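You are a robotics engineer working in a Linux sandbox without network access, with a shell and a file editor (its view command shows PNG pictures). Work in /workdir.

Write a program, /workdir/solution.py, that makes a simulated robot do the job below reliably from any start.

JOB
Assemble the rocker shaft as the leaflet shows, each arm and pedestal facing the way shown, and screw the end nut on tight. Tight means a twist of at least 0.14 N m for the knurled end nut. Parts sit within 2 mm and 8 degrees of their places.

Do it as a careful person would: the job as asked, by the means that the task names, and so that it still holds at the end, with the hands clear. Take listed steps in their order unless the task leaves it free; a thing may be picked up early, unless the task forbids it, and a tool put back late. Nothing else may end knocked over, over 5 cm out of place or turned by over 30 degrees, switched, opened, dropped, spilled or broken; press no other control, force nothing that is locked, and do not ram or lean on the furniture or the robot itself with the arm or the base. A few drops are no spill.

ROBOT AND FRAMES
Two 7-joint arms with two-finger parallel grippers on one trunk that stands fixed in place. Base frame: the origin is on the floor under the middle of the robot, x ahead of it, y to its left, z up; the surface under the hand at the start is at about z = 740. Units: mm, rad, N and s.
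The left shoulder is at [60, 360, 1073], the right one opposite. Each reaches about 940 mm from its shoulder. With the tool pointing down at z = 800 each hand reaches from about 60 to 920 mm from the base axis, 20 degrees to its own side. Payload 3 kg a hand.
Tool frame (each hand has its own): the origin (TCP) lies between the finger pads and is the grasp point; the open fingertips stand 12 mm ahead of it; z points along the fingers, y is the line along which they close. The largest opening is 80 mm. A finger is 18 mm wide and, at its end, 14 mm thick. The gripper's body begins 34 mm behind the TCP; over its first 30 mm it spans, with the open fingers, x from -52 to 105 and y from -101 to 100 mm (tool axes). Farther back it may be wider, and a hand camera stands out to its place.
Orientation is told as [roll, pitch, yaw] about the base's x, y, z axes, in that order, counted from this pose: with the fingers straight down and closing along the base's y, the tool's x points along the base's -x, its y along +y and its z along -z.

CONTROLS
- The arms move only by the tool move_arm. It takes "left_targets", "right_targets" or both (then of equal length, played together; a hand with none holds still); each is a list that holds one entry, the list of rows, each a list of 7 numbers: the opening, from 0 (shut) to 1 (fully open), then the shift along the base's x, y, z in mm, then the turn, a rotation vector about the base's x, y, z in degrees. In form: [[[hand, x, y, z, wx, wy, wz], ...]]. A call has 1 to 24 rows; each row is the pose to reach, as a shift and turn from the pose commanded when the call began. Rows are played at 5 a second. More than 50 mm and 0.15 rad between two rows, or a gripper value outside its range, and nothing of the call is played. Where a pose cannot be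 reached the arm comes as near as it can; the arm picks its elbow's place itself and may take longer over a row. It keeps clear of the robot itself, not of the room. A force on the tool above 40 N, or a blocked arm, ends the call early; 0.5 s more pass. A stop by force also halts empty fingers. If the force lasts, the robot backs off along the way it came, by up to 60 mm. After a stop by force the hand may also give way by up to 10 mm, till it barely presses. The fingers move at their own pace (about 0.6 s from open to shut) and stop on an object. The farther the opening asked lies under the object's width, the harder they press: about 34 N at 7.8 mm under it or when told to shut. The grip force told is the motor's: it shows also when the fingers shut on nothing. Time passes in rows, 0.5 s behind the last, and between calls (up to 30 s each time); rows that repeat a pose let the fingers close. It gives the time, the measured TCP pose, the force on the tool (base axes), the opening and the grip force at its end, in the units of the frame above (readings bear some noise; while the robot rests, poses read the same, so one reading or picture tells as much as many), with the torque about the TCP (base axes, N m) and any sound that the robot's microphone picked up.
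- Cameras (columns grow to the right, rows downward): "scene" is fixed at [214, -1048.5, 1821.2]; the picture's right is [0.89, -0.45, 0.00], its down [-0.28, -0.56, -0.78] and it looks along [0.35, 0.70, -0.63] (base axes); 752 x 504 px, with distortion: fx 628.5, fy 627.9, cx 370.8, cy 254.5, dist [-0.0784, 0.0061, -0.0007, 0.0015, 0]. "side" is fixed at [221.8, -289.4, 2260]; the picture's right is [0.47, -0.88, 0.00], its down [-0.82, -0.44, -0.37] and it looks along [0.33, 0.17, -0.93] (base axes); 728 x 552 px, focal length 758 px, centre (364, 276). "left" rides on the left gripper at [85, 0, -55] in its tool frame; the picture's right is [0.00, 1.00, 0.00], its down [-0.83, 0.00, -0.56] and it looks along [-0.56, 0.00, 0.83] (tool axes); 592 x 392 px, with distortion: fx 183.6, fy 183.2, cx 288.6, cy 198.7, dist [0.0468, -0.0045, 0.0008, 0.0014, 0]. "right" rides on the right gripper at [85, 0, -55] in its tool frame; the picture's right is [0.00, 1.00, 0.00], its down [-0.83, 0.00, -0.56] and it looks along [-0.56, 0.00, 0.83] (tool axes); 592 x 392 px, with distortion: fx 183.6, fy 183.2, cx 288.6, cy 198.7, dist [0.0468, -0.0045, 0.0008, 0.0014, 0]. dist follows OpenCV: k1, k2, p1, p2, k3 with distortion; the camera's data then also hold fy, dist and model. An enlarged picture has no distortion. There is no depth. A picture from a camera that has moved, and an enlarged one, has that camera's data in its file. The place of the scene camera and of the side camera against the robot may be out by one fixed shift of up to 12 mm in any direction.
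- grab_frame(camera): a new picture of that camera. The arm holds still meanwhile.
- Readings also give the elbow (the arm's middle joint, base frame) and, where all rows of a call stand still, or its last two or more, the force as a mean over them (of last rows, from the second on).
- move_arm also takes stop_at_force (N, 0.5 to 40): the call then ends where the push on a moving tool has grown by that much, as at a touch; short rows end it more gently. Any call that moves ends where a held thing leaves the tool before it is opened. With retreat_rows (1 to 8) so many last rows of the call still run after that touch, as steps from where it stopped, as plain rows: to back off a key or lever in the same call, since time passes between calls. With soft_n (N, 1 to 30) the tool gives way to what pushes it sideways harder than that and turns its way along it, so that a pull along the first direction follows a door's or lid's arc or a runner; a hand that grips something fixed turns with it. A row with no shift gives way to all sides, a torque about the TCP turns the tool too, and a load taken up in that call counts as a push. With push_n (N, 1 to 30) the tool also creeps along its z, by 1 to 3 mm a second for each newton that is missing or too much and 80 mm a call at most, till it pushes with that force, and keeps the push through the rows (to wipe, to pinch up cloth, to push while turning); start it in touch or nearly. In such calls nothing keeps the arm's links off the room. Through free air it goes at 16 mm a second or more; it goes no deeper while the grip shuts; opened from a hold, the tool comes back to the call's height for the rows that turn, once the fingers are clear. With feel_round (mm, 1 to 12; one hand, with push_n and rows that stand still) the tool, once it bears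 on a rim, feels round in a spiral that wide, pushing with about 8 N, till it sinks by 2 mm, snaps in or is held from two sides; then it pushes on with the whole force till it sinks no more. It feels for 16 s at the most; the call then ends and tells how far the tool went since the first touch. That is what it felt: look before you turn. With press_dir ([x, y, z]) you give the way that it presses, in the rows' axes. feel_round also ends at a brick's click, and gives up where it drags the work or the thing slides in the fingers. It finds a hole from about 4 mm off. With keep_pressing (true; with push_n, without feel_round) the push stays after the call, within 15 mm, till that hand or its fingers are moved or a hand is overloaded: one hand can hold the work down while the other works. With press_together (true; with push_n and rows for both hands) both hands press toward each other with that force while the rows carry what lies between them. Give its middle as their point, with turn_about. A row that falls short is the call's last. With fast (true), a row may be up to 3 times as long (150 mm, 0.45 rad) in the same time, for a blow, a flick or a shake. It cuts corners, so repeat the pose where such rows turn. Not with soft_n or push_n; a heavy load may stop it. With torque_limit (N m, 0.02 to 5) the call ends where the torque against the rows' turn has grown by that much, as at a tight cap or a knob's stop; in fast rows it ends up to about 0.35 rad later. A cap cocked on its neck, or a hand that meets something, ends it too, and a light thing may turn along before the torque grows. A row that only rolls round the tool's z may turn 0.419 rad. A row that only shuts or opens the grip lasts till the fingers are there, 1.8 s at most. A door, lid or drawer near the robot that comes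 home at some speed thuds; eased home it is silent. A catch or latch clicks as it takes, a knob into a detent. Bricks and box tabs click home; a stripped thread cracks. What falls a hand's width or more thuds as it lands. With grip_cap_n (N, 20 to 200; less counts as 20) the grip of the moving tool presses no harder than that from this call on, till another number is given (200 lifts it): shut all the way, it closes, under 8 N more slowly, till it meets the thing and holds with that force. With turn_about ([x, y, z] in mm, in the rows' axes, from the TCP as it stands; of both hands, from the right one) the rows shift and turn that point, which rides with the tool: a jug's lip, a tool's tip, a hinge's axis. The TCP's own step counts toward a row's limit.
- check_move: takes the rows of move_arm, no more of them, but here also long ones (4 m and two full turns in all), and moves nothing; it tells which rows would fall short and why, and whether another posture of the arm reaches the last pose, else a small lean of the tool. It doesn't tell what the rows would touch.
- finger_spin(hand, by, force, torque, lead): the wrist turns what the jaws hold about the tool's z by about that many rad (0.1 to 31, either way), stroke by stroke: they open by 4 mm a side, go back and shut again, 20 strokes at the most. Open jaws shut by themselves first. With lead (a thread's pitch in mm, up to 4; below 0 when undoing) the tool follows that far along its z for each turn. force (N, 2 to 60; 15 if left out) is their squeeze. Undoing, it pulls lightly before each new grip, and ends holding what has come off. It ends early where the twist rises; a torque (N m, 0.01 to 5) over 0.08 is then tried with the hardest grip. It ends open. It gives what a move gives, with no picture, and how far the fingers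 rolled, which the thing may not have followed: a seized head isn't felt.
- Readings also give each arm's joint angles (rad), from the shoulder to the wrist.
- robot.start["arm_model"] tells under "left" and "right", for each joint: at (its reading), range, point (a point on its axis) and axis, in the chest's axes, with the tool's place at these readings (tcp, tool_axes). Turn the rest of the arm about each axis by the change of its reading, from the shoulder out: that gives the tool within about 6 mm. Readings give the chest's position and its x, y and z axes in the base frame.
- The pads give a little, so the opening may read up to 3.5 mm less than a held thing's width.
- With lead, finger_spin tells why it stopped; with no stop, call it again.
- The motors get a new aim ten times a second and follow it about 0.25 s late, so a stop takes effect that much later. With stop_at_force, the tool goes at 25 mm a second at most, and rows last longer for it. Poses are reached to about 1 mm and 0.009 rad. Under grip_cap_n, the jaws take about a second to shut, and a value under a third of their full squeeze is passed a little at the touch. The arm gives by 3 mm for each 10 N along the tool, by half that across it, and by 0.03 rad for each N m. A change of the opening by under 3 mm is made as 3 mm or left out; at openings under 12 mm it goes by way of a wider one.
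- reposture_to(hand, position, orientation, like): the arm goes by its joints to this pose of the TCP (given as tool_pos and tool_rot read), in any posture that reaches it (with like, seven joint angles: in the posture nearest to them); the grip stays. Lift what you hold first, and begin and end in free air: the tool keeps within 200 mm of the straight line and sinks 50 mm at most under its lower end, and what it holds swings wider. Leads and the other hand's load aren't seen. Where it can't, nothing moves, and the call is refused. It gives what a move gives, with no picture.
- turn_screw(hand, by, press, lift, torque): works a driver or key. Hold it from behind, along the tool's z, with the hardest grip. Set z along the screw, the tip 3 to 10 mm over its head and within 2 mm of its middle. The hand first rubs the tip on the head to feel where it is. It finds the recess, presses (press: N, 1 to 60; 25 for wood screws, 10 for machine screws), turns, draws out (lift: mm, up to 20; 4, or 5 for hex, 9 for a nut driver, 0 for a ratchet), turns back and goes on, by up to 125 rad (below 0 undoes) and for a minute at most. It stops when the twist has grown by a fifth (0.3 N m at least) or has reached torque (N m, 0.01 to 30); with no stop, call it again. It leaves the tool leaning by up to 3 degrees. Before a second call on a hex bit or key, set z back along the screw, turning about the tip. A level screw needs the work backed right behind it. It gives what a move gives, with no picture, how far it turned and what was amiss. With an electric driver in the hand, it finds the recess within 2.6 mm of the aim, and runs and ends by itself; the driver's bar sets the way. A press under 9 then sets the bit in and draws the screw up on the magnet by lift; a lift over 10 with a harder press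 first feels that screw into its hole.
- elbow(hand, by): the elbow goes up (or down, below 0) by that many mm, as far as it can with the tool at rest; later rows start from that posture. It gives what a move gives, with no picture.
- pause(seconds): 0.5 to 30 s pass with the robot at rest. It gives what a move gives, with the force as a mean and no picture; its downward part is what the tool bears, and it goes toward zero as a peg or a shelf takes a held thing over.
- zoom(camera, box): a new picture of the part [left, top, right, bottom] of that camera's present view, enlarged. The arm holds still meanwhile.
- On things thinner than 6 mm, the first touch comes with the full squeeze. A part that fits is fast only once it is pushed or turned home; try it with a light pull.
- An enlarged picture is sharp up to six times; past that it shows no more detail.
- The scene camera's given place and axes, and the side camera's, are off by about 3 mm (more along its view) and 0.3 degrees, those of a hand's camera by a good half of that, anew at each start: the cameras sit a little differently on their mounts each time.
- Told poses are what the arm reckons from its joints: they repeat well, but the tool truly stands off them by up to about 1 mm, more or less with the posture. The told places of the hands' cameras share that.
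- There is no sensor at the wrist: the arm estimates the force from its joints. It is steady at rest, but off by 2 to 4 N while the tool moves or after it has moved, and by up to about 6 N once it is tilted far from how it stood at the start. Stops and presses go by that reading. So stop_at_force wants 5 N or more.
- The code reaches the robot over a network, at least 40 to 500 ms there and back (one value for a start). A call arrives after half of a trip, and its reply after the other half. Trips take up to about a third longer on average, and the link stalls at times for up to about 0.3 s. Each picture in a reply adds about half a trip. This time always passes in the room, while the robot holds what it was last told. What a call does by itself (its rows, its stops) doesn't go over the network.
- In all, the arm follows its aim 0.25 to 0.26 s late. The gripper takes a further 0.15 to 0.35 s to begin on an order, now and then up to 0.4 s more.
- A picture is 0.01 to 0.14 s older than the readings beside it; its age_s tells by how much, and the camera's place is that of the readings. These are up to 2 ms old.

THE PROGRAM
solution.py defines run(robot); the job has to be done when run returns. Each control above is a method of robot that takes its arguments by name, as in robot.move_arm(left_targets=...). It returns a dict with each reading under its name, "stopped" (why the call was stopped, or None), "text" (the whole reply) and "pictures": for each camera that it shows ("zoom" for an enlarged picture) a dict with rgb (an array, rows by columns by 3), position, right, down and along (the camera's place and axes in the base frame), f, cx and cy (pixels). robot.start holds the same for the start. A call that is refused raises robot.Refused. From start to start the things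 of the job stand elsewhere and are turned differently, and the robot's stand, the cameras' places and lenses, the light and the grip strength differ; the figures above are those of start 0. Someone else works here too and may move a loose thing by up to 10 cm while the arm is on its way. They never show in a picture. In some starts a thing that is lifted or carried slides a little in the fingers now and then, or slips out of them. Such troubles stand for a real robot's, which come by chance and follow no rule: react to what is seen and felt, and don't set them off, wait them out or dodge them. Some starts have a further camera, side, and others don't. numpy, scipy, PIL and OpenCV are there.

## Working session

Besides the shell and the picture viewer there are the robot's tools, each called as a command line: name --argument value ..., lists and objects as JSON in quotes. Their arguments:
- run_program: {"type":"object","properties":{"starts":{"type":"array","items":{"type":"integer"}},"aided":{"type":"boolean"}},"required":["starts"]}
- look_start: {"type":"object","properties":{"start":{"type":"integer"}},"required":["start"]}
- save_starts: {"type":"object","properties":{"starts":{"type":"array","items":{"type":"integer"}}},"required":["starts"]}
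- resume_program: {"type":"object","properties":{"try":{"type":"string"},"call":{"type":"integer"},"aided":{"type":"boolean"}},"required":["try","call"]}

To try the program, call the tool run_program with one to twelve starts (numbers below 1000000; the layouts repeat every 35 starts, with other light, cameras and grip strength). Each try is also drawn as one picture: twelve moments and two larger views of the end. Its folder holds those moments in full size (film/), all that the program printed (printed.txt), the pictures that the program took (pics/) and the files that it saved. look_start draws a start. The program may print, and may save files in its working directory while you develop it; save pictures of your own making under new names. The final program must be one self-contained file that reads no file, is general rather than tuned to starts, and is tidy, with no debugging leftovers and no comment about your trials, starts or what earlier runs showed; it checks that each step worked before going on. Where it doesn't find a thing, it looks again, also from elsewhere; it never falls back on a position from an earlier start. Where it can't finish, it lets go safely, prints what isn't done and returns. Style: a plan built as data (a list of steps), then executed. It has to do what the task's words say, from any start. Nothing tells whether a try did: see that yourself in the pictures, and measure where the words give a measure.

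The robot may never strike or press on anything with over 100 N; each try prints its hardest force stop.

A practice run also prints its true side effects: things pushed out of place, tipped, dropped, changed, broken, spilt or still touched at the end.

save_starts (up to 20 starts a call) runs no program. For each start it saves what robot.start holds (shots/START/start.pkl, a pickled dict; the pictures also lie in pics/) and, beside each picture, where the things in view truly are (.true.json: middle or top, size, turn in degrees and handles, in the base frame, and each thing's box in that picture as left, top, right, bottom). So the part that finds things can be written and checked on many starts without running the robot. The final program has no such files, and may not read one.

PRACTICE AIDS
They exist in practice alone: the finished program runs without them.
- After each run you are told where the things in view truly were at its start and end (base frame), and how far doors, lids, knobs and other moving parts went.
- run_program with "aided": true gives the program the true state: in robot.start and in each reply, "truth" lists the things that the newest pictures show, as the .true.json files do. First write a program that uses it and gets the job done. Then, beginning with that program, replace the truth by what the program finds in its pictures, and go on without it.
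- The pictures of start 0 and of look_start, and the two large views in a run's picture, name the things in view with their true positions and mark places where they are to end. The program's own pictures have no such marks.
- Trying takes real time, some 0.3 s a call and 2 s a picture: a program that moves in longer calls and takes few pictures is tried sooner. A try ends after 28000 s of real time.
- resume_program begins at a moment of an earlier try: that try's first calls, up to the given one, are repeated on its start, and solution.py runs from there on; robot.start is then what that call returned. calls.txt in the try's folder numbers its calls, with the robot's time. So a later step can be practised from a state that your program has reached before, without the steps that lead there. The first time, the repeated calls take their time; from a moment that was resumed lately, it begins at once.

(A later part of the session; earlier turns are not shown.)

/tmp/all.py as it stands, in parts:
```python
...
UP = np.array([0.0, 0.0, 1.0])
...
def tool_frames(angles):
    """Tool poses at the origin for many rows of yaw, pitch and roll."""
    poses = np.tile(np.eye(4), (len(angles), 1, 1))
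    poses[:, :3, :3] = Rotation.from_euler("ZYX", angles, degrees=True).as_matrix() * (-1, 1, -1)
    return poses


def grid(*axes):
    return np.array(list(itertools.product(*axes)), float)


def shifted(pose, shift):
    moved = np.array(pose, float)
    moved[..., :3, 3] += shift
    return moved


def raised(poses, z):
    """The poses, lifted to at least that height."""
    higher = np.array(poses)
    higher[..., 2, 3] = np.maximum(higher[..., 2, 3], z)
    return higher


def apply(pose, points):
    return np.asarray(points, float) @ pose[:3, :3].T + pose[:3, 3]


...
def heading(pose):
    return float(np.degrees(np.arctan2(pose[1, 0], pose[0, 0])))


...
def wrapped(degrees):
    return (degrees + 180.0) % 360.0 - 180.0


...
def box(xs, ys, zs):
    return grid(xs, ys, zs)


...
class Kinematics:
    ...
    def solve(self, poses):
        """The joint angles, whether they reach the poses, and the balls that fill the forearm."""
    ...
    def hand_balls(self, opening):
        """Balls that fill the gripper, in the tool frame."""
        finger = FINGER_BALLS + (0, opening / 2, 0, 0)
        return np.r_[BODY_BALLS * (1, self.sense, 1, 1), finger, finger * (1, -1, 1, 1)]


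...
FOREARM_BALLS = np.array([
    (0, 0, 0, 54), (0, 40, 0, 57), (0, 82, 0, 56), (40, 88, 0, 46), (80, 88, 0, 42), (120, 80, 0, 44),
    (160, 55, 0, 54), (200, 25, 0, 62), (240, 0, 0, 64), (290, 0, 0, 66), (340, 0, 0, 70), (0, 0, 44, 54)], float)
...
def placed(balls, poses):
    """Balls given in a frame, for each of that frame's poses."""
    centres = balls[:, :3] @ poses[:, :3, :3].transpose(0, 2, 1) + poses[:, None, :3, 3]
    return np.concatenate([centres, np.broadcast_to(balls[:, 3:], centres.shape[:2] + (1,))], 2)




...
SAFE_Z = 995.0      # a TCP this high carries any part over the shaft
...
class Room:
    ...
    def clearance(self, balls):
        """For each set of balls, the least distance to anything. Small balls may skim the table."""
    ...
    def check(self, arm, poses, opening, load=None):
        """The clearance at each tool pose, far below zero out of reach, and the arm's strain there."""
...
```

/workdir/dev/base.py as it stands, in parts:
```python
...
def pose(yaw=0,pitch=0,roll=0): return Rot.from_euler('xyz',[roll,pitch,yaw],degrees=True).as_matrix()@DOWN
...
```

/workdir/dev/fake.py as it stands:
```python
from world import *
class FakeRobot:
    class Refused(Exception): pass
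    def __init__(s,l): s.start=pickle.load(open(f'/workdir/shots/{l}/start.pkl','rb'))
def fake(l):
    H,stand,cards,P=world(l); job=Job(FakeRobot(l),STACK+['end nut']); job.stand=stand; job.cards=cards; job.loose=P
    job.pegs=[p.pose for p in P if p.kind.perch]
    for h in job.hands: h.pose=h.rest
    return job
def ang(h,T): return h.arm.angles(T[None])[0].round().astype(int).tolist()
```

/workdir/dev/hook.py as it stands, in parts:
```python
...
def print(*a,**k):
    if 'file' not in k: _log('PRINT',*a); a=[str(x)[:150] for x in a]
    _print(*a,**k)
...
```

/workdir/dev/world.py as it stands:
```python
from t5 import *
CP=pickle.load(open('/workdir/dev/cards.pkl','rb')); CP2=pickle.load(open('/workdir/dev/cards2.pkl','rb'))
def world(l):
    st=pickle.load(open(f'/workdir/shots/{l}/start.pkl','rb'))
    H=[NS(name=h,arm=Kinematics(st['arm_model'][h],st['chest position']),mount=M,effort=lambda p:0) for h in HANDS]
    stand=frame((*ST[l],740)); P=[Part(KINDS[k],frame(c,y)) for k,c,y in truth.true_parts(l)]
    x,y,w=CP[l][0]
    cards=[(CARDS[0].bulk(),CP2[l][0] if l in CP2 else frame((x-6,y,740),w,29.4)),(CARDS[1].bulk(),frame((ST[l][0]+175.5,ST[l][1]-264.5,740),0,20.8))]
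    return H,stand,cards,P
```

View /workdir/runs/027_start165/film.png

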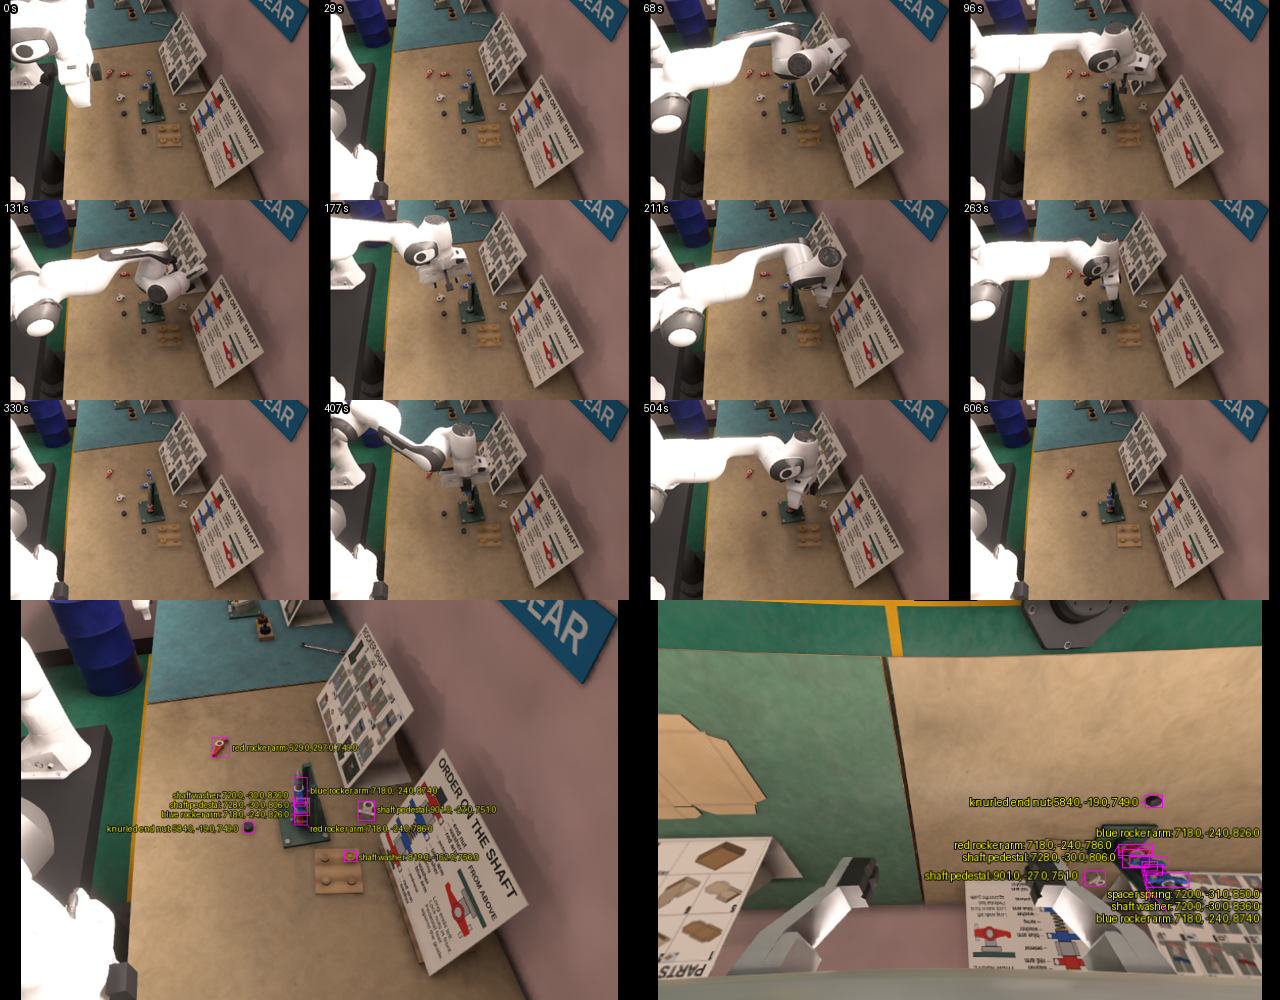

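```bash
cd /workdir/dev; cat > t45.py <<'EOF'
from fake import *
def best(room,hand,spot,opening,press=-UP,n=6):
    tries=grid(range(-180,180,10),range(-70,81,10),range(-80,81,10)); rng=np.random.default_rng(0); out=[]
    w=opening/2
    for spread in (5,3,2,1,0.5,0):
        turns=tool_frames(tries)
        corners=box((-9,9),(-w-14,-w,w,w+14),(12,))@turns[:,:3,:3].transpose(0,2,1)
        wt=np.exp(corners@press-(corners@press).max(1,keepdims=True))[...,None]
        poses=shifted(turns,spot-(wt*corners).sum(1)/wt.sum(1))
        c,a=room.check(hand.arm,poses,opening)
        c[~hand.arm.solve(raised(poses,SAFE_Z))[1]]=-99
        b=np.argsort(-c)[:300]
        T,P,C=tries[b],poses[b],c[b]
        tries=np.repeat(T,8,0)+spread*rng.normal(size=(2400,3))
    keep=[]
    for t,p,c in zip(T,P,C):
        if c>-9 and all(np.abs(wrapped(t-k)).max()>25 for k in keep):
            keep.append(t)
            j,ok,fa=hand.arm.solve(p[None]); B=np.r_[placed(hand.arm.hand_balls(opening),p[None])[0],fa[0]]; loc=np.r_[hand.arm.hand_balls(opening),FOREARM_BALLS]
            cc=room.clearance(B[:,None]); i=np.argsort(cc)[:3]
            print(' ',hand.name,opening,t.round(),'c %.1f'%c,j[0].round(2),[(round(cc[k],1),'F' if k>=len(B)-12 else 'H',loc[k].round().astype(int).tolist(),(B[k,:3]-job.stand[:3,3]).round().astype(int).tolist()) for k in i])
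for l in map(int,sys.argv[1:]):
    job=fake(l)
    for part in job.loose:
        d=part.pose[:3,3]-job.stand[:3,3]
        if d[0]>120 and not part.kind.perch:
            print(l,part.kind.name,d.round(),heading(part.pose),job.stand[:3,3],[(c[1][:3,3]-job.stand[:3,3]).round() for c in job.cards])
            room=job.room(part)
            for h in job.hands:
                for o in (80,40,0): best(room,h,apply(part.pose,(0,0,part.kind.height-3)),o)
EOF
OMP_NUM_THREADS=1 python3 t45.py 24 25 | cut -c1-260
```

```text
24 pedestal [166. -40.   0.] 109.0 [720.  70. 740.] [array([108., 258.,   0.]), array([ 176., -264.,    0.])]
  left 80 [-173.   80.   60.] c -8.0 [0.34 1.3  0.   1.04 2.31 0.86 0.72] [(np.float64(-46.2), 'H', [0, 0, -130, 50], [42, 43, 49]), (np.float64(-34.5), 'H', [0, 0, -160, 50], [24, 67, 52]), (np.float64(-28.3), 'H', [0, 25, -92, 35], [45, -3, 50])]
  left 80 [131.  81. -52.] c -8.0 [ 0.39  1.3   0.    1.03 -2.48  0.77 -0.58] [(np.float64(-50.0), 'H', [0, 0, -160, 50], [-6, 2, 51]), (np.float64(-42.3), 'H', [0, 0, -130, 50], [23, 4, 48]), (np.float64(-17.8), 'H', [0, 0, -195, 50], [-41, 0, 54])]
  left 80 [ 94.  60. -78.] c -8.0 [ 0.36  1.28  0.    1.   -2.72  0.64 -0.84] [(np.float64(-50.0), 'H', [0, 0, -130, 50], [33, 18, 68]), (np.float64(-36.6), 'H', [0, 0, -160, 50], [4, 21, 71]), (np.float64(-27.0), 'H', [14, 50, -138, 27], [19, -31, 56])]
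  left 80 [169.  84. -17.] c -8.0 [ 0.41  1.33  0.    0.99 -2.36  0.81 -0.57] [(np.float64(-40.1), 'H', [0, 0, -130, 50], [21, -13, 43]), (np.float64(-39.0), 'H', [0, 0, -160, 50], [-9, -17, 46]), (np.float64(-22.0), 'H', [0, -55, -108, 22], [36, 44, 43])]
  left 80 [-84.   0.  88.] c -8.0 [ 0.46  1.33  0.    0.92 -2.33  0.82  0.97] [(np.float64(-36.1), 'H', [0, 0, -130, 50], [26, -53, 78]), (np.float64(-27.0), 'H', [14, 68, -122, 27], [35, -38, 145]), (np.float64(-21.1), 'H', [14, 50, -138, 27], [18, -40, 128])
  left 80 [ 10. -42. -70.] c -8.0 [ 0.29  1.34  0.    0.86  1.78  0.86 -1.37] [(np.float64(-28.0), 'H', [0, 79, -80, 28], [151, 54, 31]), (np.float64(-25.6), 'H', [0, 59, -80, 28], [140, 46, 45]), (np.float64(-25.3), 'H', [-14, 68, -122, 27], [139, 89, 58])]
  left 80 [-54. -72. -16.] c -8.0 [ 0.28  1.34  0.    0.91  1.73  0.91 -2.13] [(np.float64(-28.0), 'H', [0, -59, -80, 28], [36, 2, 63]), (np.float64(-28.0), 'H', [0, 79, -80, 28], [164, 51, 52]), (np.float64(-27.0), 'H', [14, 68, -122, 27], [138, 89, 52])]
  left 80 [ 40. -63. -86.] c -8.0 [ 0.35  1.28  0.    1.06  2.51  0.85 -2.23] [(np.float64(-50.0), 'H', [0, 0, -130, 50], [37, 33, 56]), (np.float64(-42.4), 'H', [0, 0, -160, 50], [16, 55, 57]), (np.float64(-27.7), 'H', [0, -59, -80, 28], [33, -40, 81])]
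  left 80 [106.  88. -40.] c -8.0 [0.31 1.48 0.   0.73 2.67 0.68 0.36] [(np.float64(-29.2), 'H', [0, 0, -130, 50], [67, 67, 32]), (np.float64(-28.0), 'H', [0, -79, -80, 28], [153, 104, 32]), (np.float64(-28.0), 'H', [0, -59, -80, 28], [142, 88, 32])]
  left 80 [168.  51.  56.] c -8.0 [0.28 1.37 0.   0.79 1.54 0.92 1.69] [(np.float64(-28.0), 'H', [0, -79, -80, 28], [166, 52, 46]), (np.float64(-27.0), 'H', [-14, 68, -122, 27], [38, 30, 127]), (np.float64(-24.1), 'H', [0, -59, -80, 28], [152, 44, 56])]
  left 80 [-161.   45.   76.] c -8.0 [0.3  1.3  0.   0.94 2.   0.84 1.57] [(np.float64(-28.0), 'H', [0, -79, -80, 28], [142, 53, 24]), (np.float64(-27.0), 'H', [-14, 50, -138, 27], [32, 41, 113]), (np.float64(-25.0), 'H', [-14, 68, -122, 27], [29, 19, 123])]
  left 80 [-24. -53. -47.] c -8.0 [ 0.28  1.39  0.    0.75  1.43  0.94 -1.49] [(np.float64(-28.0), 'H', [0, 79, -80, 28], [173, 50, 53]), (np.float64(-27.0), 'H', [14, 68, -122, 27], [148, 86, 64]), (np.float64(-27.0), 'H', [-14, 68, -122, 27], [163, 79, 86])]
  left 80 [-76. -27.  84.] c -8.0 [ 0.46  1.31  0.    0.94 -2.17  0.85  1.35] [(np.float64(-38.5), 'H', [0, 0, -130, 50], [28, -51, 83]), (np.float64(-27.0), 'H', [14, 68, -122, 27], [31, -6, 136]), (np.float64(-27.0), 'H', [-14, 68, -122, 27], [38, -30, 149])
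  left 80 [-141.   83.   83.] c -8.0 [0.37 1.32 0.   1.04 2.6  0.85 0.49] [(np.float64(-47.6), 'H', [0, 0, -130, 50], [29, 23, 36]), (np.float64(-42.0), 'H', [0, 0, -160, 50], [7, 43, 37]), (np.float64(-34.2), 'H', [0, 25, -92, 35], [39, -22, 39])]
  left 80 [ 62.  65. -83.] c -8.1 [ 0.3   1.43  0.    0.76  2.61  0.63 -0.02] [(np.float64(-28.0), 'H', [0, -79, -80, 28], [159, 107, 88]), (np.float64(-25.4), 'H', [14, 50, -138, 27], [40, 40, 49]), (np.float64(-25.0), 'H', [0, -20, -58, 25], [145, 51, 62])]
  left 80 [ 86.  34. -91.] c -8.1 [ 0.41  1.26  0.    1.06 -2.64  0.84 -1.34] [(np.float64(-47.3), 'H', [0, 0, -160, 50], [-6, -9, 65]), (np.float64(-42.8), 'H', [0, 0, -130, 50], [24, -10, 66]), (np.float64(-27.0), 'H', [-14, 68, -122, 27], [32, -37, 2])]
  left 80 [ 54.  -1. -90.] c -8.1 [ 0.34  1.28  0.    1.    2.71  0.75 -1.26] [(np.float64(-40.6), 'H', [0, 0, -160, 50], [27, 61, 74]), (np.float64(-37.0), 'H', [0, 0, -130, 50], [51, 44, 74]), (np.float64(-27.0), 'H', [14, 68, -122, 27], [49, 28, 6])]
  left 80 [137.  54.  33.] c -8.2 [0.27 1.44 0.   0.65 1.26 0.99 1.63] [(np.float64(-27.0), 'H', [-14, 68, -122, 27], [38, 40, 120]), (np.float64(-26.8), 'H', [0, 79, -80, 28], [39, -5, 114]), (np.float64(-23.9), 'H', [0, -79, -80, 28], [181, 44, 64])]
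  left 40 [-93.  58.  92.] c -8.0 [ 0.46  1.43  0.    0.81 -2.58  0.77  0.13] [(np.float64(-34.8), 'H', [0, 0, -130, 50], [22, -52, 42]), (np.float64(-25.0), 'H', [0, 0, -250, 50], [-98, -42, 40]), (np.float64(-21.7), 'H', [0, 0, -195, 50], [-43, -47, 41])]
  left 40 [143.  85.  10.] c -8.0 [0.32 1.42 0.   0.84 2.35 0.76 0.6 ] [(np.float64(-28.0), 'H', [0, -79, -80, 28], [154, 73, 35]), (np.float64(-28.0), 'H', [0, -59, -80, 28], [140, 60, 35]), (np.float64(-28.0), 'H', [0, 79, -80, 28], [37, -33, 38])]
  left 40 [ 68.  83. -74.] c -8.0 [0.31 1.49 0.   0.71 2.57 0.68 0.34] [(np.float64(-28.0), 'H', [0, -79, -80, 28], [159, 102, 44]), (np.float64(-28.0), 'H', [0, -40, -80, 28], [135, 71, 39]), (np.float64(-28.0), 'H', [0, -59, -80, 28], [147, 87, 41])]
  left 40 [-124.  -66.   88.] c -8.0 [ 0.31  1.43  0.    0.81  2.65  0.71 -3.18] [(np.float64(-27.1), 'H', [0, 79, -80, 28], [149, 94, 75]), (np.float64(-25.3), 'H', [0, -79, -80, 28], [65, -22, 10]), (np.float64(-25.0), 'H', [0, 40, -58, 25], [146, 52, 59])]
  left 40 [ 97.  80. -85.] c -8.0 [ 0.42  1.36  0.    0.97 -2.52  0.84 -0.62] [(np.float64(-43.2), 'H', [0, 0, -160, 50], [-7, -14, 37]), (np.float64(-42.0), 'H', [0, 0, -130, 50], [23, -13, 36]), (np.float64(-26.9), 'H', [0, 0, -195, 50], [-42, -16, 37])]
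  left 40 [-77. -53.  84.] c -8.0 [ 0.44  1.35  0.    0.93 -2.31  0.83  1.9 ] [(np.float64(-46.9), 'H', [0, 0, -130, 50], [24, -37, 56]), (np.float64(-25.4), 'H', [0, 0, -160, 50], [-6, -41, 58]), (np.float64(-25.2), 'H', [-14, 68, -122, 27], [29, 10, 108])]
  left 40 [ 94. -50. -87.] c -8.0 [ 0.48  1.52  0.    0.64 -2.23  0.78 -3.16] [(np.float64(-25.4), 'H', [14, 68, -122, 27], [29, -32, -2]), (np.float64(-24.5), 'H', [14, 50, -138, 27], [15, -47, 11]), (np.float64(-23.8), 'H', [-14, 68, -122, 27], [28, -14, 20]
  left 40 [136.  75. -57.] c -8.0 [ 0.45  1.36  0.    0.92 -2.14  0.82 -0.92] [(np.float64(-43.0), 'H', [0, 0, -130, 50], [24, -41, 55]), (np.float64(-23.2), 'H', [0, 0, -160, 50], [-5, -48, 59]), (np.float64(-22.0), 'H', [0, -82, -102, 22], [35, 44, 69])]
  left 40 [153.  92. -24.] c -8.0 [ 0.45  1.48  0.    0.78 -2.58  0.8  -0.42] [(np.float64(-43.0), 'H', [0, 0, -130, 50], [23, -41, 24]), (np.float64(-42.3), 'H', [0, 0, -250, 50], [-97, -35, 21]), (np.float64(-35.5), 'H', [0, 0, -195, 50], [-42, -38, 22])]
  left 40 [ 55.  37. -90.] c -8.0 [ 0.33  1.36  0.    0.91  2.72  0.74 -0.6 ] [(np.float64(-33.0), 'H', [0, 0, -160, 50], [32, 70, 51]), (np.float64(-31.1), 'H', [0, 0, -130, 50], [57, 53, 51]), (np.float64(-27.0), 'H', [14, 68, -122, 27], [34, 5, 6])]
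  left 40 [-111.   93.   70.] c -8.0 [ 0.42  1.39  0.    0.93 -2.59  0.85 -0.44] [(np.float64(-50.0), 'H', [0, 0, -160, 50], [-6, -13, 26]), (np.float64(-42.8), 'H', [0, 0, -130, 50], [24, -13, 27]), (np.float64(-34.0), 'H', [0, 0, -195, 50], [-41, -13, 26])]
  left 40 [-163.   88.   13.] c -8.1 [ 0.46  1.51  0.    0.7  -2.32  0.78 -0.62] [(np.float64(-31.8), 'H', [0, 0, -130, 50], [25, -57, 34]), (np.float64(-26.5), 'H', [0, 0, -195, 50], [-40, -62, 36]), (np.float64(-24.8), 'H', [0, 0, -250, 50], [-95, -66, 39])]
  left 40 [-147.   50.   81.] c -8.1 [0.32 1.34 0.   0.93 2.31 0.78 1.29] [(np.float64(-28.0), 'H', [0, -79, -80, 28], [137, 58, 6]), (np.float64(-27.6), 'H', [0, -59, -80, 28], [126, 48, 19]), (np.float64(-27.1), 'H', [0, 0, -130, 50], [61, 54, 61])]
  left 40 [171.  89.  28.] c -8.1 [0.35 1.41 0.   0.87 2.67 0.75 0.36] [(np.float64(-41.2), 'H', [0, 0, -160, 50], [25, 59, 31]), (np.float64(-39.4), 'H', [0, 0, -130, 50], [49, 41, 31]), (np.float64(-28.0), 'H', [0, -79, -80, 28], [136, 73, 29])]
  left 40 [111.  88. -29.] c -8.1 [0.32 1.46 0.   0.78 2.55 0.73 0.44] [(np.float64(-31.0), 'H', [0, 0, -130, 50], [64, 59, 32]), (np.float64(-28.0), 'H', [0, -79, -80, 28], [153, 88, 31]), (np.float64(-28.0), 'H', [0, -59, -80, 28], [140, 73, 31])]
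  left 40 [ 95.  48. -87.] c -8.1 [ 0.43  1.34  0.    0.96 -2.45  0.82 -1.22] [(np.float64(-50.0), 'H', [0, 0, -130, 50], [24, -27, 53]), (np.float64(-28.3), 'H', [0, 0, -160, 50], [-6, -29, 54]), (np.float64(-25.7), 'H', [-14, 50, -138, 27], [16, -56, 9])]
  left 40 [ 35. -44. -82.] c -8.2 [ 0.32  1.34  0.    0.92  2.3   0.78 -1.73] [(np.float64(-28.0), 'H', [0, 79, -80, 28], [134, 57, 2]), (np.float64(-27.0), 'H', [0, 59, -80, 28], [125, 47, 16]), (np.float64(-24.4), 'H', [0, 0, -130, 50], [64, 55, 63])]
  left 40 [-134.  -41.   82.] c -8.2 [ 0.3   1.46  0.    0.72  2.21  0.72 -3.27] [(np.float64(-25.0), 'H', [0, 79, -58, 25], [177, 50, 117]), (np.float64(-24.0), 'H', [90, 0, -64, 24], [177, 74, 0]), (np.float64(-22.0), 'H', [0, -82, -102, 22], [60, 23, 0])]
  left 0 [ 57.  80. -83.] c -8.0 [0.32 1.45 0.   0.79 2.56 0.74 0.26] [(np.float64(-29.6), 'H', [0, 0, -130, 50], [63, 59, 33]), (np.float64(-28.0), 'H', [0, -79, -80, 28], [152, 86, 46]), (np.float64(-28.0), 'H', [0, -59, -80, 28], [139, 72, 43])]
  left 0 [-123.  -77.   80.] c -8.0 [ 0.31  1.46  0.    0.77  2.48  0.73 -2.86] [(np.float64(-28.0), 'H', [0, 59, -80, 28], [144, 72, 47]), (np.float64(-28.0), 'H', [0, 79, -80, 28], [157, 86, 51]), (np.float64(-27.0), 'H', [0, 40, -80, 28], [131, 58, 43])]
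  left 0 [ 91. -71. -98.] c -8.0 [ 0.44  1.44  0.    0.84 -2.7   0.81 -3.14] [(np.float64(-50.0), 'H', [0, 0, -130, 50], [23, -32, 25]), (np.float64(-41.1), 'H', [0, 0, -160, 50], [-7, -28, 24]), (np.float64(-35.6), 'H', [0, 0, -195, 50], [-41, -24, 22])]
  left 0 [ 81.  85. -54.] c -8.0 [0.31 1.47 0.   0.76 2.42 0.74 0.48] [(np.float64(-28.0), 'H', [0, -79, -80, 28], [160, 85, 39]), (np.float64(-28.0), 'H', [0, -40, -80, 28], [132, 57, 36]), (np.float64(-28.0), 'H', [0, -59, -80, 28], [146, 71, 38])]
  left 0 [ 29. -72. -75.] c -8.0 [ 0.32  1.41  0.    0.85  2.37  0.76 -2.26] [(np.float64(-28.0), 'H', [0, 59, -80, 28], [137, 59, 21]), (np.float64(-28.0), 'H', [0, 79, -80, 28], [150, 73, 15]), (np.float64(-26.3), 'H', [0, 40, -80, 28], [123, 46, 27])]
  left 0 [ 45.  43. -77.] c -8.0 [0.3  1.49 0.   0.67 2.05 0.73 0.04] [(np.float64(-26.8), 'H', [0, -79, -80, 28], [166, 58, 106]), (np.float64(-26.0), 'H', [-14, 68, -122, 27], [57, 53, -1]), (np.float64(-22.9), 'H', [14, 68, -122, 27], [42, 39, 18])]
  left 0 [-100.   75.   73.] c -8.0 [ 0.47  1.54  0.    0.64 -2.2   0.76 -0.48] [(np.float64(-22.4), 'H', [0, 0, -130, 50], [27, -67, 42]), (np.float64(-19.1), 'H', [-45, -10, -49, 9], [104, -60, -10]), (np.float64(-18.5), 'H', [0, -55, -108, 22], [41, -12, 27
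  left 0 [100.  81. -28.] c -8.0 [0.3  1.51 0.   0.66 2.12 0.72 0.72] [(np.float64(-29.5), 'H', [0, -25, -92, 35], [127, 59, 45]), (np.float64(-28.0), 'H', [0, -79, -80, 28], [177, 83, 47]), (np.float64(-28.0), 'H', [0, -59, -80, 28], [162, 71, 46])]
  left 0 [-153.   84.   67.] c -8.0 [0.34 1.41 0.   0.86 2.57 0.74 0.52] [(np.float64(-36.3), 'H', [0, 0, -160, 50], [31, 67, 35]), (np.float64(-34.5), 'H', [0, 0, -130, 50], [54, 47, 34]), (np.float64(-28.0), 'H', [0, -79, -80, 28], [142, 74, 25])]
  left 0 [105.  50. -83.] c -8.0 [ 0.46  1.45  0.    0.77 -2.21  0.8  -1.39] [(np.float64(-32.7), 'H', [0, 0, -130, 50], [26, -57, 47]), (np.float64(-20.1), 'H', [0, 79, -80, 28], [81, -109, -8]), (np.float64(-20.0), 'H', [10, 90, -44, 12], [119, -118, -10])]
  left 0 [-89.  49.  89.] c -8.0 [ 0.45  1.45  0.    0.79 -2.44  0.8   0.18] [(np.float64(-39.0), 'H', [0, 0, -130, 50], [24, -48, 36]), (np.float64(-27.6), 'H', [0, 0, -250, 50], [-96, -52, 37]), (np.float64(-26.1), 'H', [0, 0, -195, 50], [-41, -50, 37])]
  left 0 [137.  89.  -5.] c -8.0 [0.34 1.43 0.   0.84 2.64 0.74 0.37] [(np.float64(-36.5), 'H', [0, 0, -160, 50], [30, 67, 31]), (np.float64(-33.9), 'H', [0, 0, -130, 50], [54, 48, 31]), (np.float64(-28.0), 'H', [0, -79, -80, 28], [142, 79, 30])]
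  left 0 [ 93.  -1. -89.] c -8.0 [ 0.45  1.45  0.    0.8  -2.4   0.81 -2.15] [(np.float64(-40.4), 'H', [0, 0, -130, 50], [24, -47, 36]), (np.float64(-32.6), 'H', [0, 25, -92, 35], [61, -44, 10]), (np.float64(-25.9), 'H', [0, 0, -250, 50], [-96, -54, 39])]
  left 0 [-85.  -4.  87.] c -8.0 [ 0.46  1.48  0.    0.74 -2.31  0.79  1.02] [(np.float64(-32.6), 'H', [0, 0, -130, 50], [25, -56, 40]), (np.float64(-32.3), 'H', [0, -25, -92, 35], [62, -55, 13]), (np.float64(-27.0), 'H', [14, 68, -122, 27], [35, -36, 106])]
  left 0 [-126.   57.   89.] c -8.0 [0.35 1.39 0.   0.9  2.73 0.76 0.89] [(np.float64(-41.4), 'H', [0, 0, -130, 50], [47, 38, 35]), (np.float64(-41.4), 'H', [0, 0, -160, 50], [22, 56, 35]), (np.float64(-28.0), 'H', [0, -79, -80, 28], [126, 62, -9])]
  left 0 [-130.  -52.   87.] c -8.0 [ 0.32  1.43  0.    0.81  2.49  0.75 -3.31] [(np.float64(-25.0), 'H', [0, 79, -58, 25], [162, 56, 86]), (np.float64(-22.4), 'H', [0, 0, -130, 50], [65, 60, 40]), (np.float64(-22.1), 'H', [0, 0, -160, 50], [43, 80, 41])]
  left 0 [138.  91. -41.] c -8.1 [ 0.44  1.46  0.    0.8  -2.52  0.81 -0.45] [(np.float64(-45.2), 'H', [0, 0, -130, 50], [24, -39, 26]), (np.float64(-39.6), 'H', [0, 0, -250, 50], [-96, -37, 25]), (np.float64(-32.3), 'H', [0, 0, -195, 50], [-41, -38, 26])]
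  left 0 [-169.   85.    3.] c -8.1 [ 0.46  1.5   0.    0.71 -2.21  0.78 -0.7 ] [(np.float64(-29.9), 'H', [0, 0, -130, 50], [26, -60, 39]), (np.float64(-20.0), 'H', [-45, 10, -49, 9], [104, -59, -12]), (np.float64(-20.0), 'H', [-45, -10, -49, 9], [101, -39, -1
  left 0 [179.  87.  41.] c -8.1 [0.33 1.43 0.   0.83 2.53 0.75 0.49] [(np.float64(-30.3), 'H', [0, 0, -160, 50], [36, 73, 35]), (np.float64(-29.8), 'H', [0, 0, -130, 50], [58, 53, 34]), (np.float64(-28.0), 'H', [0, -79, -80, 28], [148, 78, 29])]
  left 0 [ 40. -45. -85.] c -8.1 [ 0.32  1.42  0.    0.83  2.39  0.76 -1.8 ] [(np.float64(-28.0), 'H', [0, 59, -80, 28], [129, 55, 0]), (np.float64(-28.0), 'H', [0, 79, -80, 28], [139, 65, -14]), (np.float64(-27.0), 'H', [-14, 68, -122, 27], [112, 96, 7])]
  left 0 [163.  85. -25.] c -8.1 [ 0.46  1.48  0.    0.74 -2.22  0.79 -0.73] [(np.float64(-32.4), 'H', [0, 0, -130, 50], [26, -57, 40]), (np.float64(-20.3), 'H', [0, -55, -108, 22], [40, 1, 40]), (np.float64(-20.0), 'H', [-45, 10, -49, 9], [103, -54, -12])]
  right 80 [167.  44. -70.] c -4.1 [0.4  1.49 0.   0.6  1.82 0.69 1.82] [(np.float64(-4.1), 'H', [-10, 90, -44, 12], [160, -105, 8]), (np.float64(-3.8), 'H', [0, -79, -80, 28], [56, -56, 137]), (np.float64(-3.1), 'H', [10, 90, -44, 12], [174, -108, 22])]
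25 pedestal [172.  -6.   0.] -107.00000000000003 [720. -30. 740.] [array([140., 294.,   0.]), array([ 176., -264.,    0.])]
  right 80 [ 24. -39.  33.] c 0.2 [ 0.34  1.44  0.    0.6   1.02  0.75 -0.94] [(np.float64(0.2), 'H', [0, 82, -102, 22], [60, 1, 157]), (np.float64(0.5), 'H', [0, -79, -58, 25], [177, -69, 60]), (np.float64(0.7), 'H', [90, 0, -64, 24], [60, -52, 41])]
  right 80 [-28. -17.  64.] c -0.8 [ 0.36  1.46  0.    0.61  1.56  0.51 -0.58] [(np.float64(-0.8), 'H', [10, -90, -44, 12], [142, -65, 11]), (np.float64(-0.5), 'H', [90, 0, -64, 24], [61, 3, 73]), (np.float64(0.4), 'F', [0, 0, 0, 54], [-4, -84, 179])]
  right 40 [-14. -35.  55.] c -6.8 [ 0.36  1.44  0.    0.66  1.52  0.52 -0.94] [(np.float64(-6.8), 'H', [-10, -90, -44, 12], [176, -88, 18]), (np.float64(-6.3), 'F', [0, 40, 0, 57], [10, -76, 202]), (np.float64(-5.4), 'H', [10, -90, -44, 12], [160, -84, 7])]
  right 40 [-103.   43.   68.] c -8.0 [ 0.35  1.39  0.    0.74 -2.3   0.41 -1.49] [(np.float64(-47.7), 'H', [0, 0, -160, 50], [16, -31, 95]), (np.float64(-43.4), 'H', [0, 0, -130, 50], [45, -29, 86]), (np.float64(-27.0), 'H', [-14, -68, -122, 27], [35, 9, 29])
  right 40 [-83.  -4.  78.] c -8.0 [ 0.37  1.4   0.    0.73 -2.47  0.44 -2.21] [(np.float64(-46.8), 'H', [0, 0, -130, 50], [41, -23, 81]), (np.float64(-44.0), 'H', [0, 0, -160, 50], [12, -26, 87]), (np.float64(-27.0), 'H', [14, -68, -122, 27], [34, -14, 12])]
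  right 40 [-176.   86.    3.] c -8.0 [ 0.42  1.46  0.    0.77 -2.48  0.69 -0.52] [(np.float64(-50.0), 'H', [0, 0, -130, 50], [31, -11, 38]), (np.float64(-47.0), 'H', [0, 0, -160, 50], [1, -11, 40]), (np.float64(-30.6), 'H', [0, 0, -195, 50], [-34, -11, 42])]
  right 40 [ 77. -56. -81.] c -8.0 [ 0.42  1.36  0.    0.9  -2.34  0.77  1.96] [(np.float64(-50.0), 'H', [0, 0, -130, 50], [32, -15, 58]), (np.float64(-46.5), 'H', [0, 0, -160, 50], [2, -11, 61]), (np.float64(-24.3), 'H', [0, 0, -195, 50], [-33, -8, 64])]
  right 40 [-123.   74.   79.] c -8.0 [ 0.49  1.49  0.    0.73 -2.    0.99 -1.09] [(np.float64(-49.6), 'H', [0, 0, -130, 50], [31, 19, 45]), (np.float64(-36.4), 'H', [0, 0, -160, 50], [3, 30, 46]), (np.float64(-22.0), 'H', [0, 55, -108, 22], [32, -39, 59])]
  right 40 [117.  84. -73.] c -8.0 [ 0.43  1.49  0.    0.7  -2.72  0.63 -0.24] [(np.float64(-49.4), 'H', [0, 0, -160, 50], [-2, -8, 36]), (np.float64(-46.7), 'H', [0, 0, -130, 50], [28, -3, 36]), (np.float64(-30.1), 'H', [0, 0, -195, 50], [-36, -15, 37])]
  right 40 [-69. -45.  76.] c -8.0 [ 0.39  1.44  0.    0.67 -2.63  0.42 -2.8 ] [(np.float64(-50.0), 'H', [0, 0, -130, 50], [37, -15, 73]), (np.float64(-38.9), 'H', [0, 0, -160, 50], [8, -20, 78]), (np.float64(-21.8), 'H', [14, -68, -122, 27], [42, -53, 14])]
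  right 40 [ 94.   1. -82.] c -8.0 [ 0.4   1.38  0.    0.81 -2.5   0.57  1.04] [(np.float64(-50.0), 'H', [0, 0, -130, 50], [36, -16, 72]), (np.float64(-38.5), 'H', [0, 0, -160, 50], [7, -18, 76]), (np.float64(-27.0), 'H', [14, -50, -138, 27], [36, -29, 122])]
  right 40 [ 87. -28. -82.] c -8.0 [ 0.4   1.36  0.    0.85 -2.45  0.63  1.53] [(np.float64(-50.0), 'H', [0, 0, -130, 50], [36, -17, 70]), (np.float64(-40.1), 'H', [0, 0, -160, 50], [6, -17, 73]), (np.float64(-27.0), 'H', [-14, -50, -138, 27], [34, -28, 121])]
  right 40 [-137.   61.  -11.] c -8.0 [0.37 1.38 0.   0.8  1.61 0.52 1.31] [(np.float64(-27.0), 'H', [14, -68, -122, 27], [36, -35, 112]), (np.float64(-22.9), 'H', [0, -79, -80, 28], [43, -3, 81]), (np.float64(-19.9), 'H', [-14, -68, -122, 27], [26, -45, 88])]
  right 40 [ 33. -56. -29.] c -8.0 [ 0.31  1.42  0.    0.72 -1.67  0.29  1.52] [(np.float64(-50.0), 'H', [0, 0, -160, 50], [31, -32, 120]), (np.float64(-32.4), 'H', [0, 0, -195, 50], [0, -31, 137]), (np.float64(-30.9), 'H', [0, 0, -130, 50], [57, -33, 105])]
  right 40 [-142.   76.   46.] c -8.0 [ 0.41  1.36  0.    0.89 -2.23  0.7  -0.85] [(np.float64(-50.0), 'H', [0, 0, -130, 50], [32, -18, 58]), (np.float64(-44.0), 'H', [0, 0, -160, 50], [3, -14, 63]), (np.float64(-27.0), 'H', [14, -50, -138, 27], [32, 34, 64])]
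  right 40 [-57. -80.  69.] c -8.0 [ 0.42  1.47  0.    0.71 -2.74  0.58 -3.31] [(np.float64(-47.2), 'H', [0, 0, -130, 50], [28, -5, 42]), (np.float64(-46.6), 'H', [0, 0, -160, 50], [-1, -11, 44]), (np.float64(-24.5), 'H', [0, 0, -195, 50], [-35, -19, 46])]
  right 40 [117.  58. -74.] c -8.1 [ 0.4   1.45  0.    0.67 -2.72  0.44  0.18] [(np.float64(-50.0), 'H', [0, 0, -130, 50], [34, -13, 65]), (np.float64(-37.8), 'H', [0, 0, -160, 50], [5, -20, 69]), (np.float64(-27.0), 'H', [14, -68, -122, 27], [37, 40, 110])]
  right 0 [-76. -32.  74.] c -8.0 [ 0.37  1.46  0.    0.65 -2.37  0.4  -2.8 ] [(np.float64(-49.0), 'H', [0, 0, -130, 50], [39, -19, 69]), (np.float64(-41.6), 'H', [0, 0, -160, 50], [10, -21, 76]), (np.float64(-27.0), 'H', [14, -68, -122, 27], [34, -44, 4])]
  right 0 [-119.   61.   53.] c -8.0 [ 0.35  1.46  0.    0.65 -2.27  0.35 -1.18] [(np.float64(-46.3), 'H', [0, 0, -130, 50], [42, -25, 74]), (np.float64(-45.1), 'H', [0, 0, -160, 50], [13, -27, 83]), (np.float64(-27.0), 'H', [-14, -68, -122, 27], [33, 31, 33])
  right 0 [-172.   74.    3.] c -8.0 [ 0.37  1.48  0.    0.64 -2.29  0.39 -0.75] [(np.float64(-49.6), 'H', [0, 0, -130, 50], [38, -17, 66]), (np.float64(-40.3), 'H', [0, 0, -160, 50], [10, -19, 74]), (np.float64(-27.0), 'H', [-14, -68, -122, 27], [37, 51, 49])
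  right 0 [130.  82. -55.] c -8.0 [ 0.41  1.47  0.    0.73 -2.56  0.63 -0.36] [(np.float64(-50.0), 'H', [0, 0, -130, 50], [31, -10, 40]), (np.float64(-45.5), 'H', [0, 0, -160, 50], [2, -12, 42]), (np.float64(-27.8), 'H', [0, 0, -195, 50], [-33, -15, 45])]
  right 0 [ 64. -60. -56.] c -8.0 [ 0.36  1.46  0.    0.66 -2.28  0.37  1.95] [(np.float64(-46.8), 'H', [0, 0, -130, 50], [41, -24, 73]), (np.float64(-44.5), 'H', [0, 0, -160, 50], [13, -26, 82]), (np.float64(-22.6), 'H', [0, 0, -195, 50], [-21, -28, 92])]
  right 0 [103.  63. -81.] c -8.0 [ 0.42  1.45  0.    0.75 -2.57  0.64  0.01] [(np.float64(-50.0), 'H', [0, 0, -130, 50], [31, -10, 43]), (np.float64(-45.3), 'H', [0, 0, -160, 50], [2, -13, 45]), (np.float64(-27.0), 'H', [14, -68, -122, 27], [38, 45, 86])]
  right 0 [-89.  21.  79.] c -8.0 [ 0.39  1.45  0.    0.7  -2.46  0.49 -1.77] [(np.float64(-50.0), 'H', [0, 0, -130, 50], [36, -15, 61]), (np.float64(-39.4), 'H', [0, 0, -160, 50], [7, -17, 66]), (np.float64(-27.0), 'H', [14, -68, -122, 27], [30, 22, 2])]
  right 0 [ 96.  16. -75.] c -8.0 [ 0.38  1.44  0.    0.69 -2.29  0.44  0.57] [(np.float64(-48.9), 'H', [0, 0, -130, 50], [39, -16, 70]), (np.float64(-39.6), 'H', [0, 0, -160, 50], [10, -17, 77]), (np.float64(-27.8), 'H', [0, 0, -195, 50], [-24, -19, 86])]
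  right 0 [-145.   68.   30.] c -8.0 [ 0.35  1.47  0.    0.63 -2.2   0.33 -1.02] [(np.float64(-46.1), 'H', [0, 0, -160, 50], [14, -27, 85]), (np.float64(-45.6), 'H', [0, 0, -130, 50], [42, -25, 75]), (np.float64(-27.0), 'H', [14, -50, -138, 27], [33, 26, 82])]
  right 0 [-97.  55.  81.] c -8.0 [ 0.41  1.42  0.    0.8  -2.45  0.68 -1.13] [(np.float64(-50.0), 'H', [0, 0, -130, 50], [32, -13, 47]), (np.float64(-45.1), 'H', [0, 0, -160, 50], [2, -13, 49]), (np.float64(-27.0), 'H', [-14, -50, -138, 27], [21, 21, 8])]
  right 0 [ 92. -15. -87.] c -8.1 [ 0.42  1.45  0.    0.77 -2.54  0.68  1.37] [(np.float64(-50.0), 'H', [0, 0, -130, 50], [31, -10, 42]), (np.float64(-46.6), 'H', [0, 0, -160, 50], [1, -11, 44]), (np.float64(-27.5), 'H', [0, 0, -195, 50], [-33, -13, 46])]
  right 0 [-91.  -5.  90.] c -8.1 [ 0.43  1.46  0.    0.79 -2.48  0.8  -2.15] [(np.float64(-49.3), 'H', [0, 0, -130, 50], [30, -8, 33]), (np.float64(-49.2), 'H', [0, 0, -160, 50], [0, -7, 33]), (np.float64(-37.5), 'H', [0, 0, -195, 50], [-35, -7, 33])]
  right 0 [ 25. -62.  22.] c -8.1 [ 0.36  1.46  0.    0.68  1.68  0.46 -1.73] [(np.float64(-20.0), 'H', [90, 0, -64, 24], [86, -67, -17]), (np.float64(-15.8), 'H', [0, -79, -58, 25], [183, -99, 45]), (np.float64(-14.8), 'H', [0, 82, -102, 22], [45, -18, 94])]
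```

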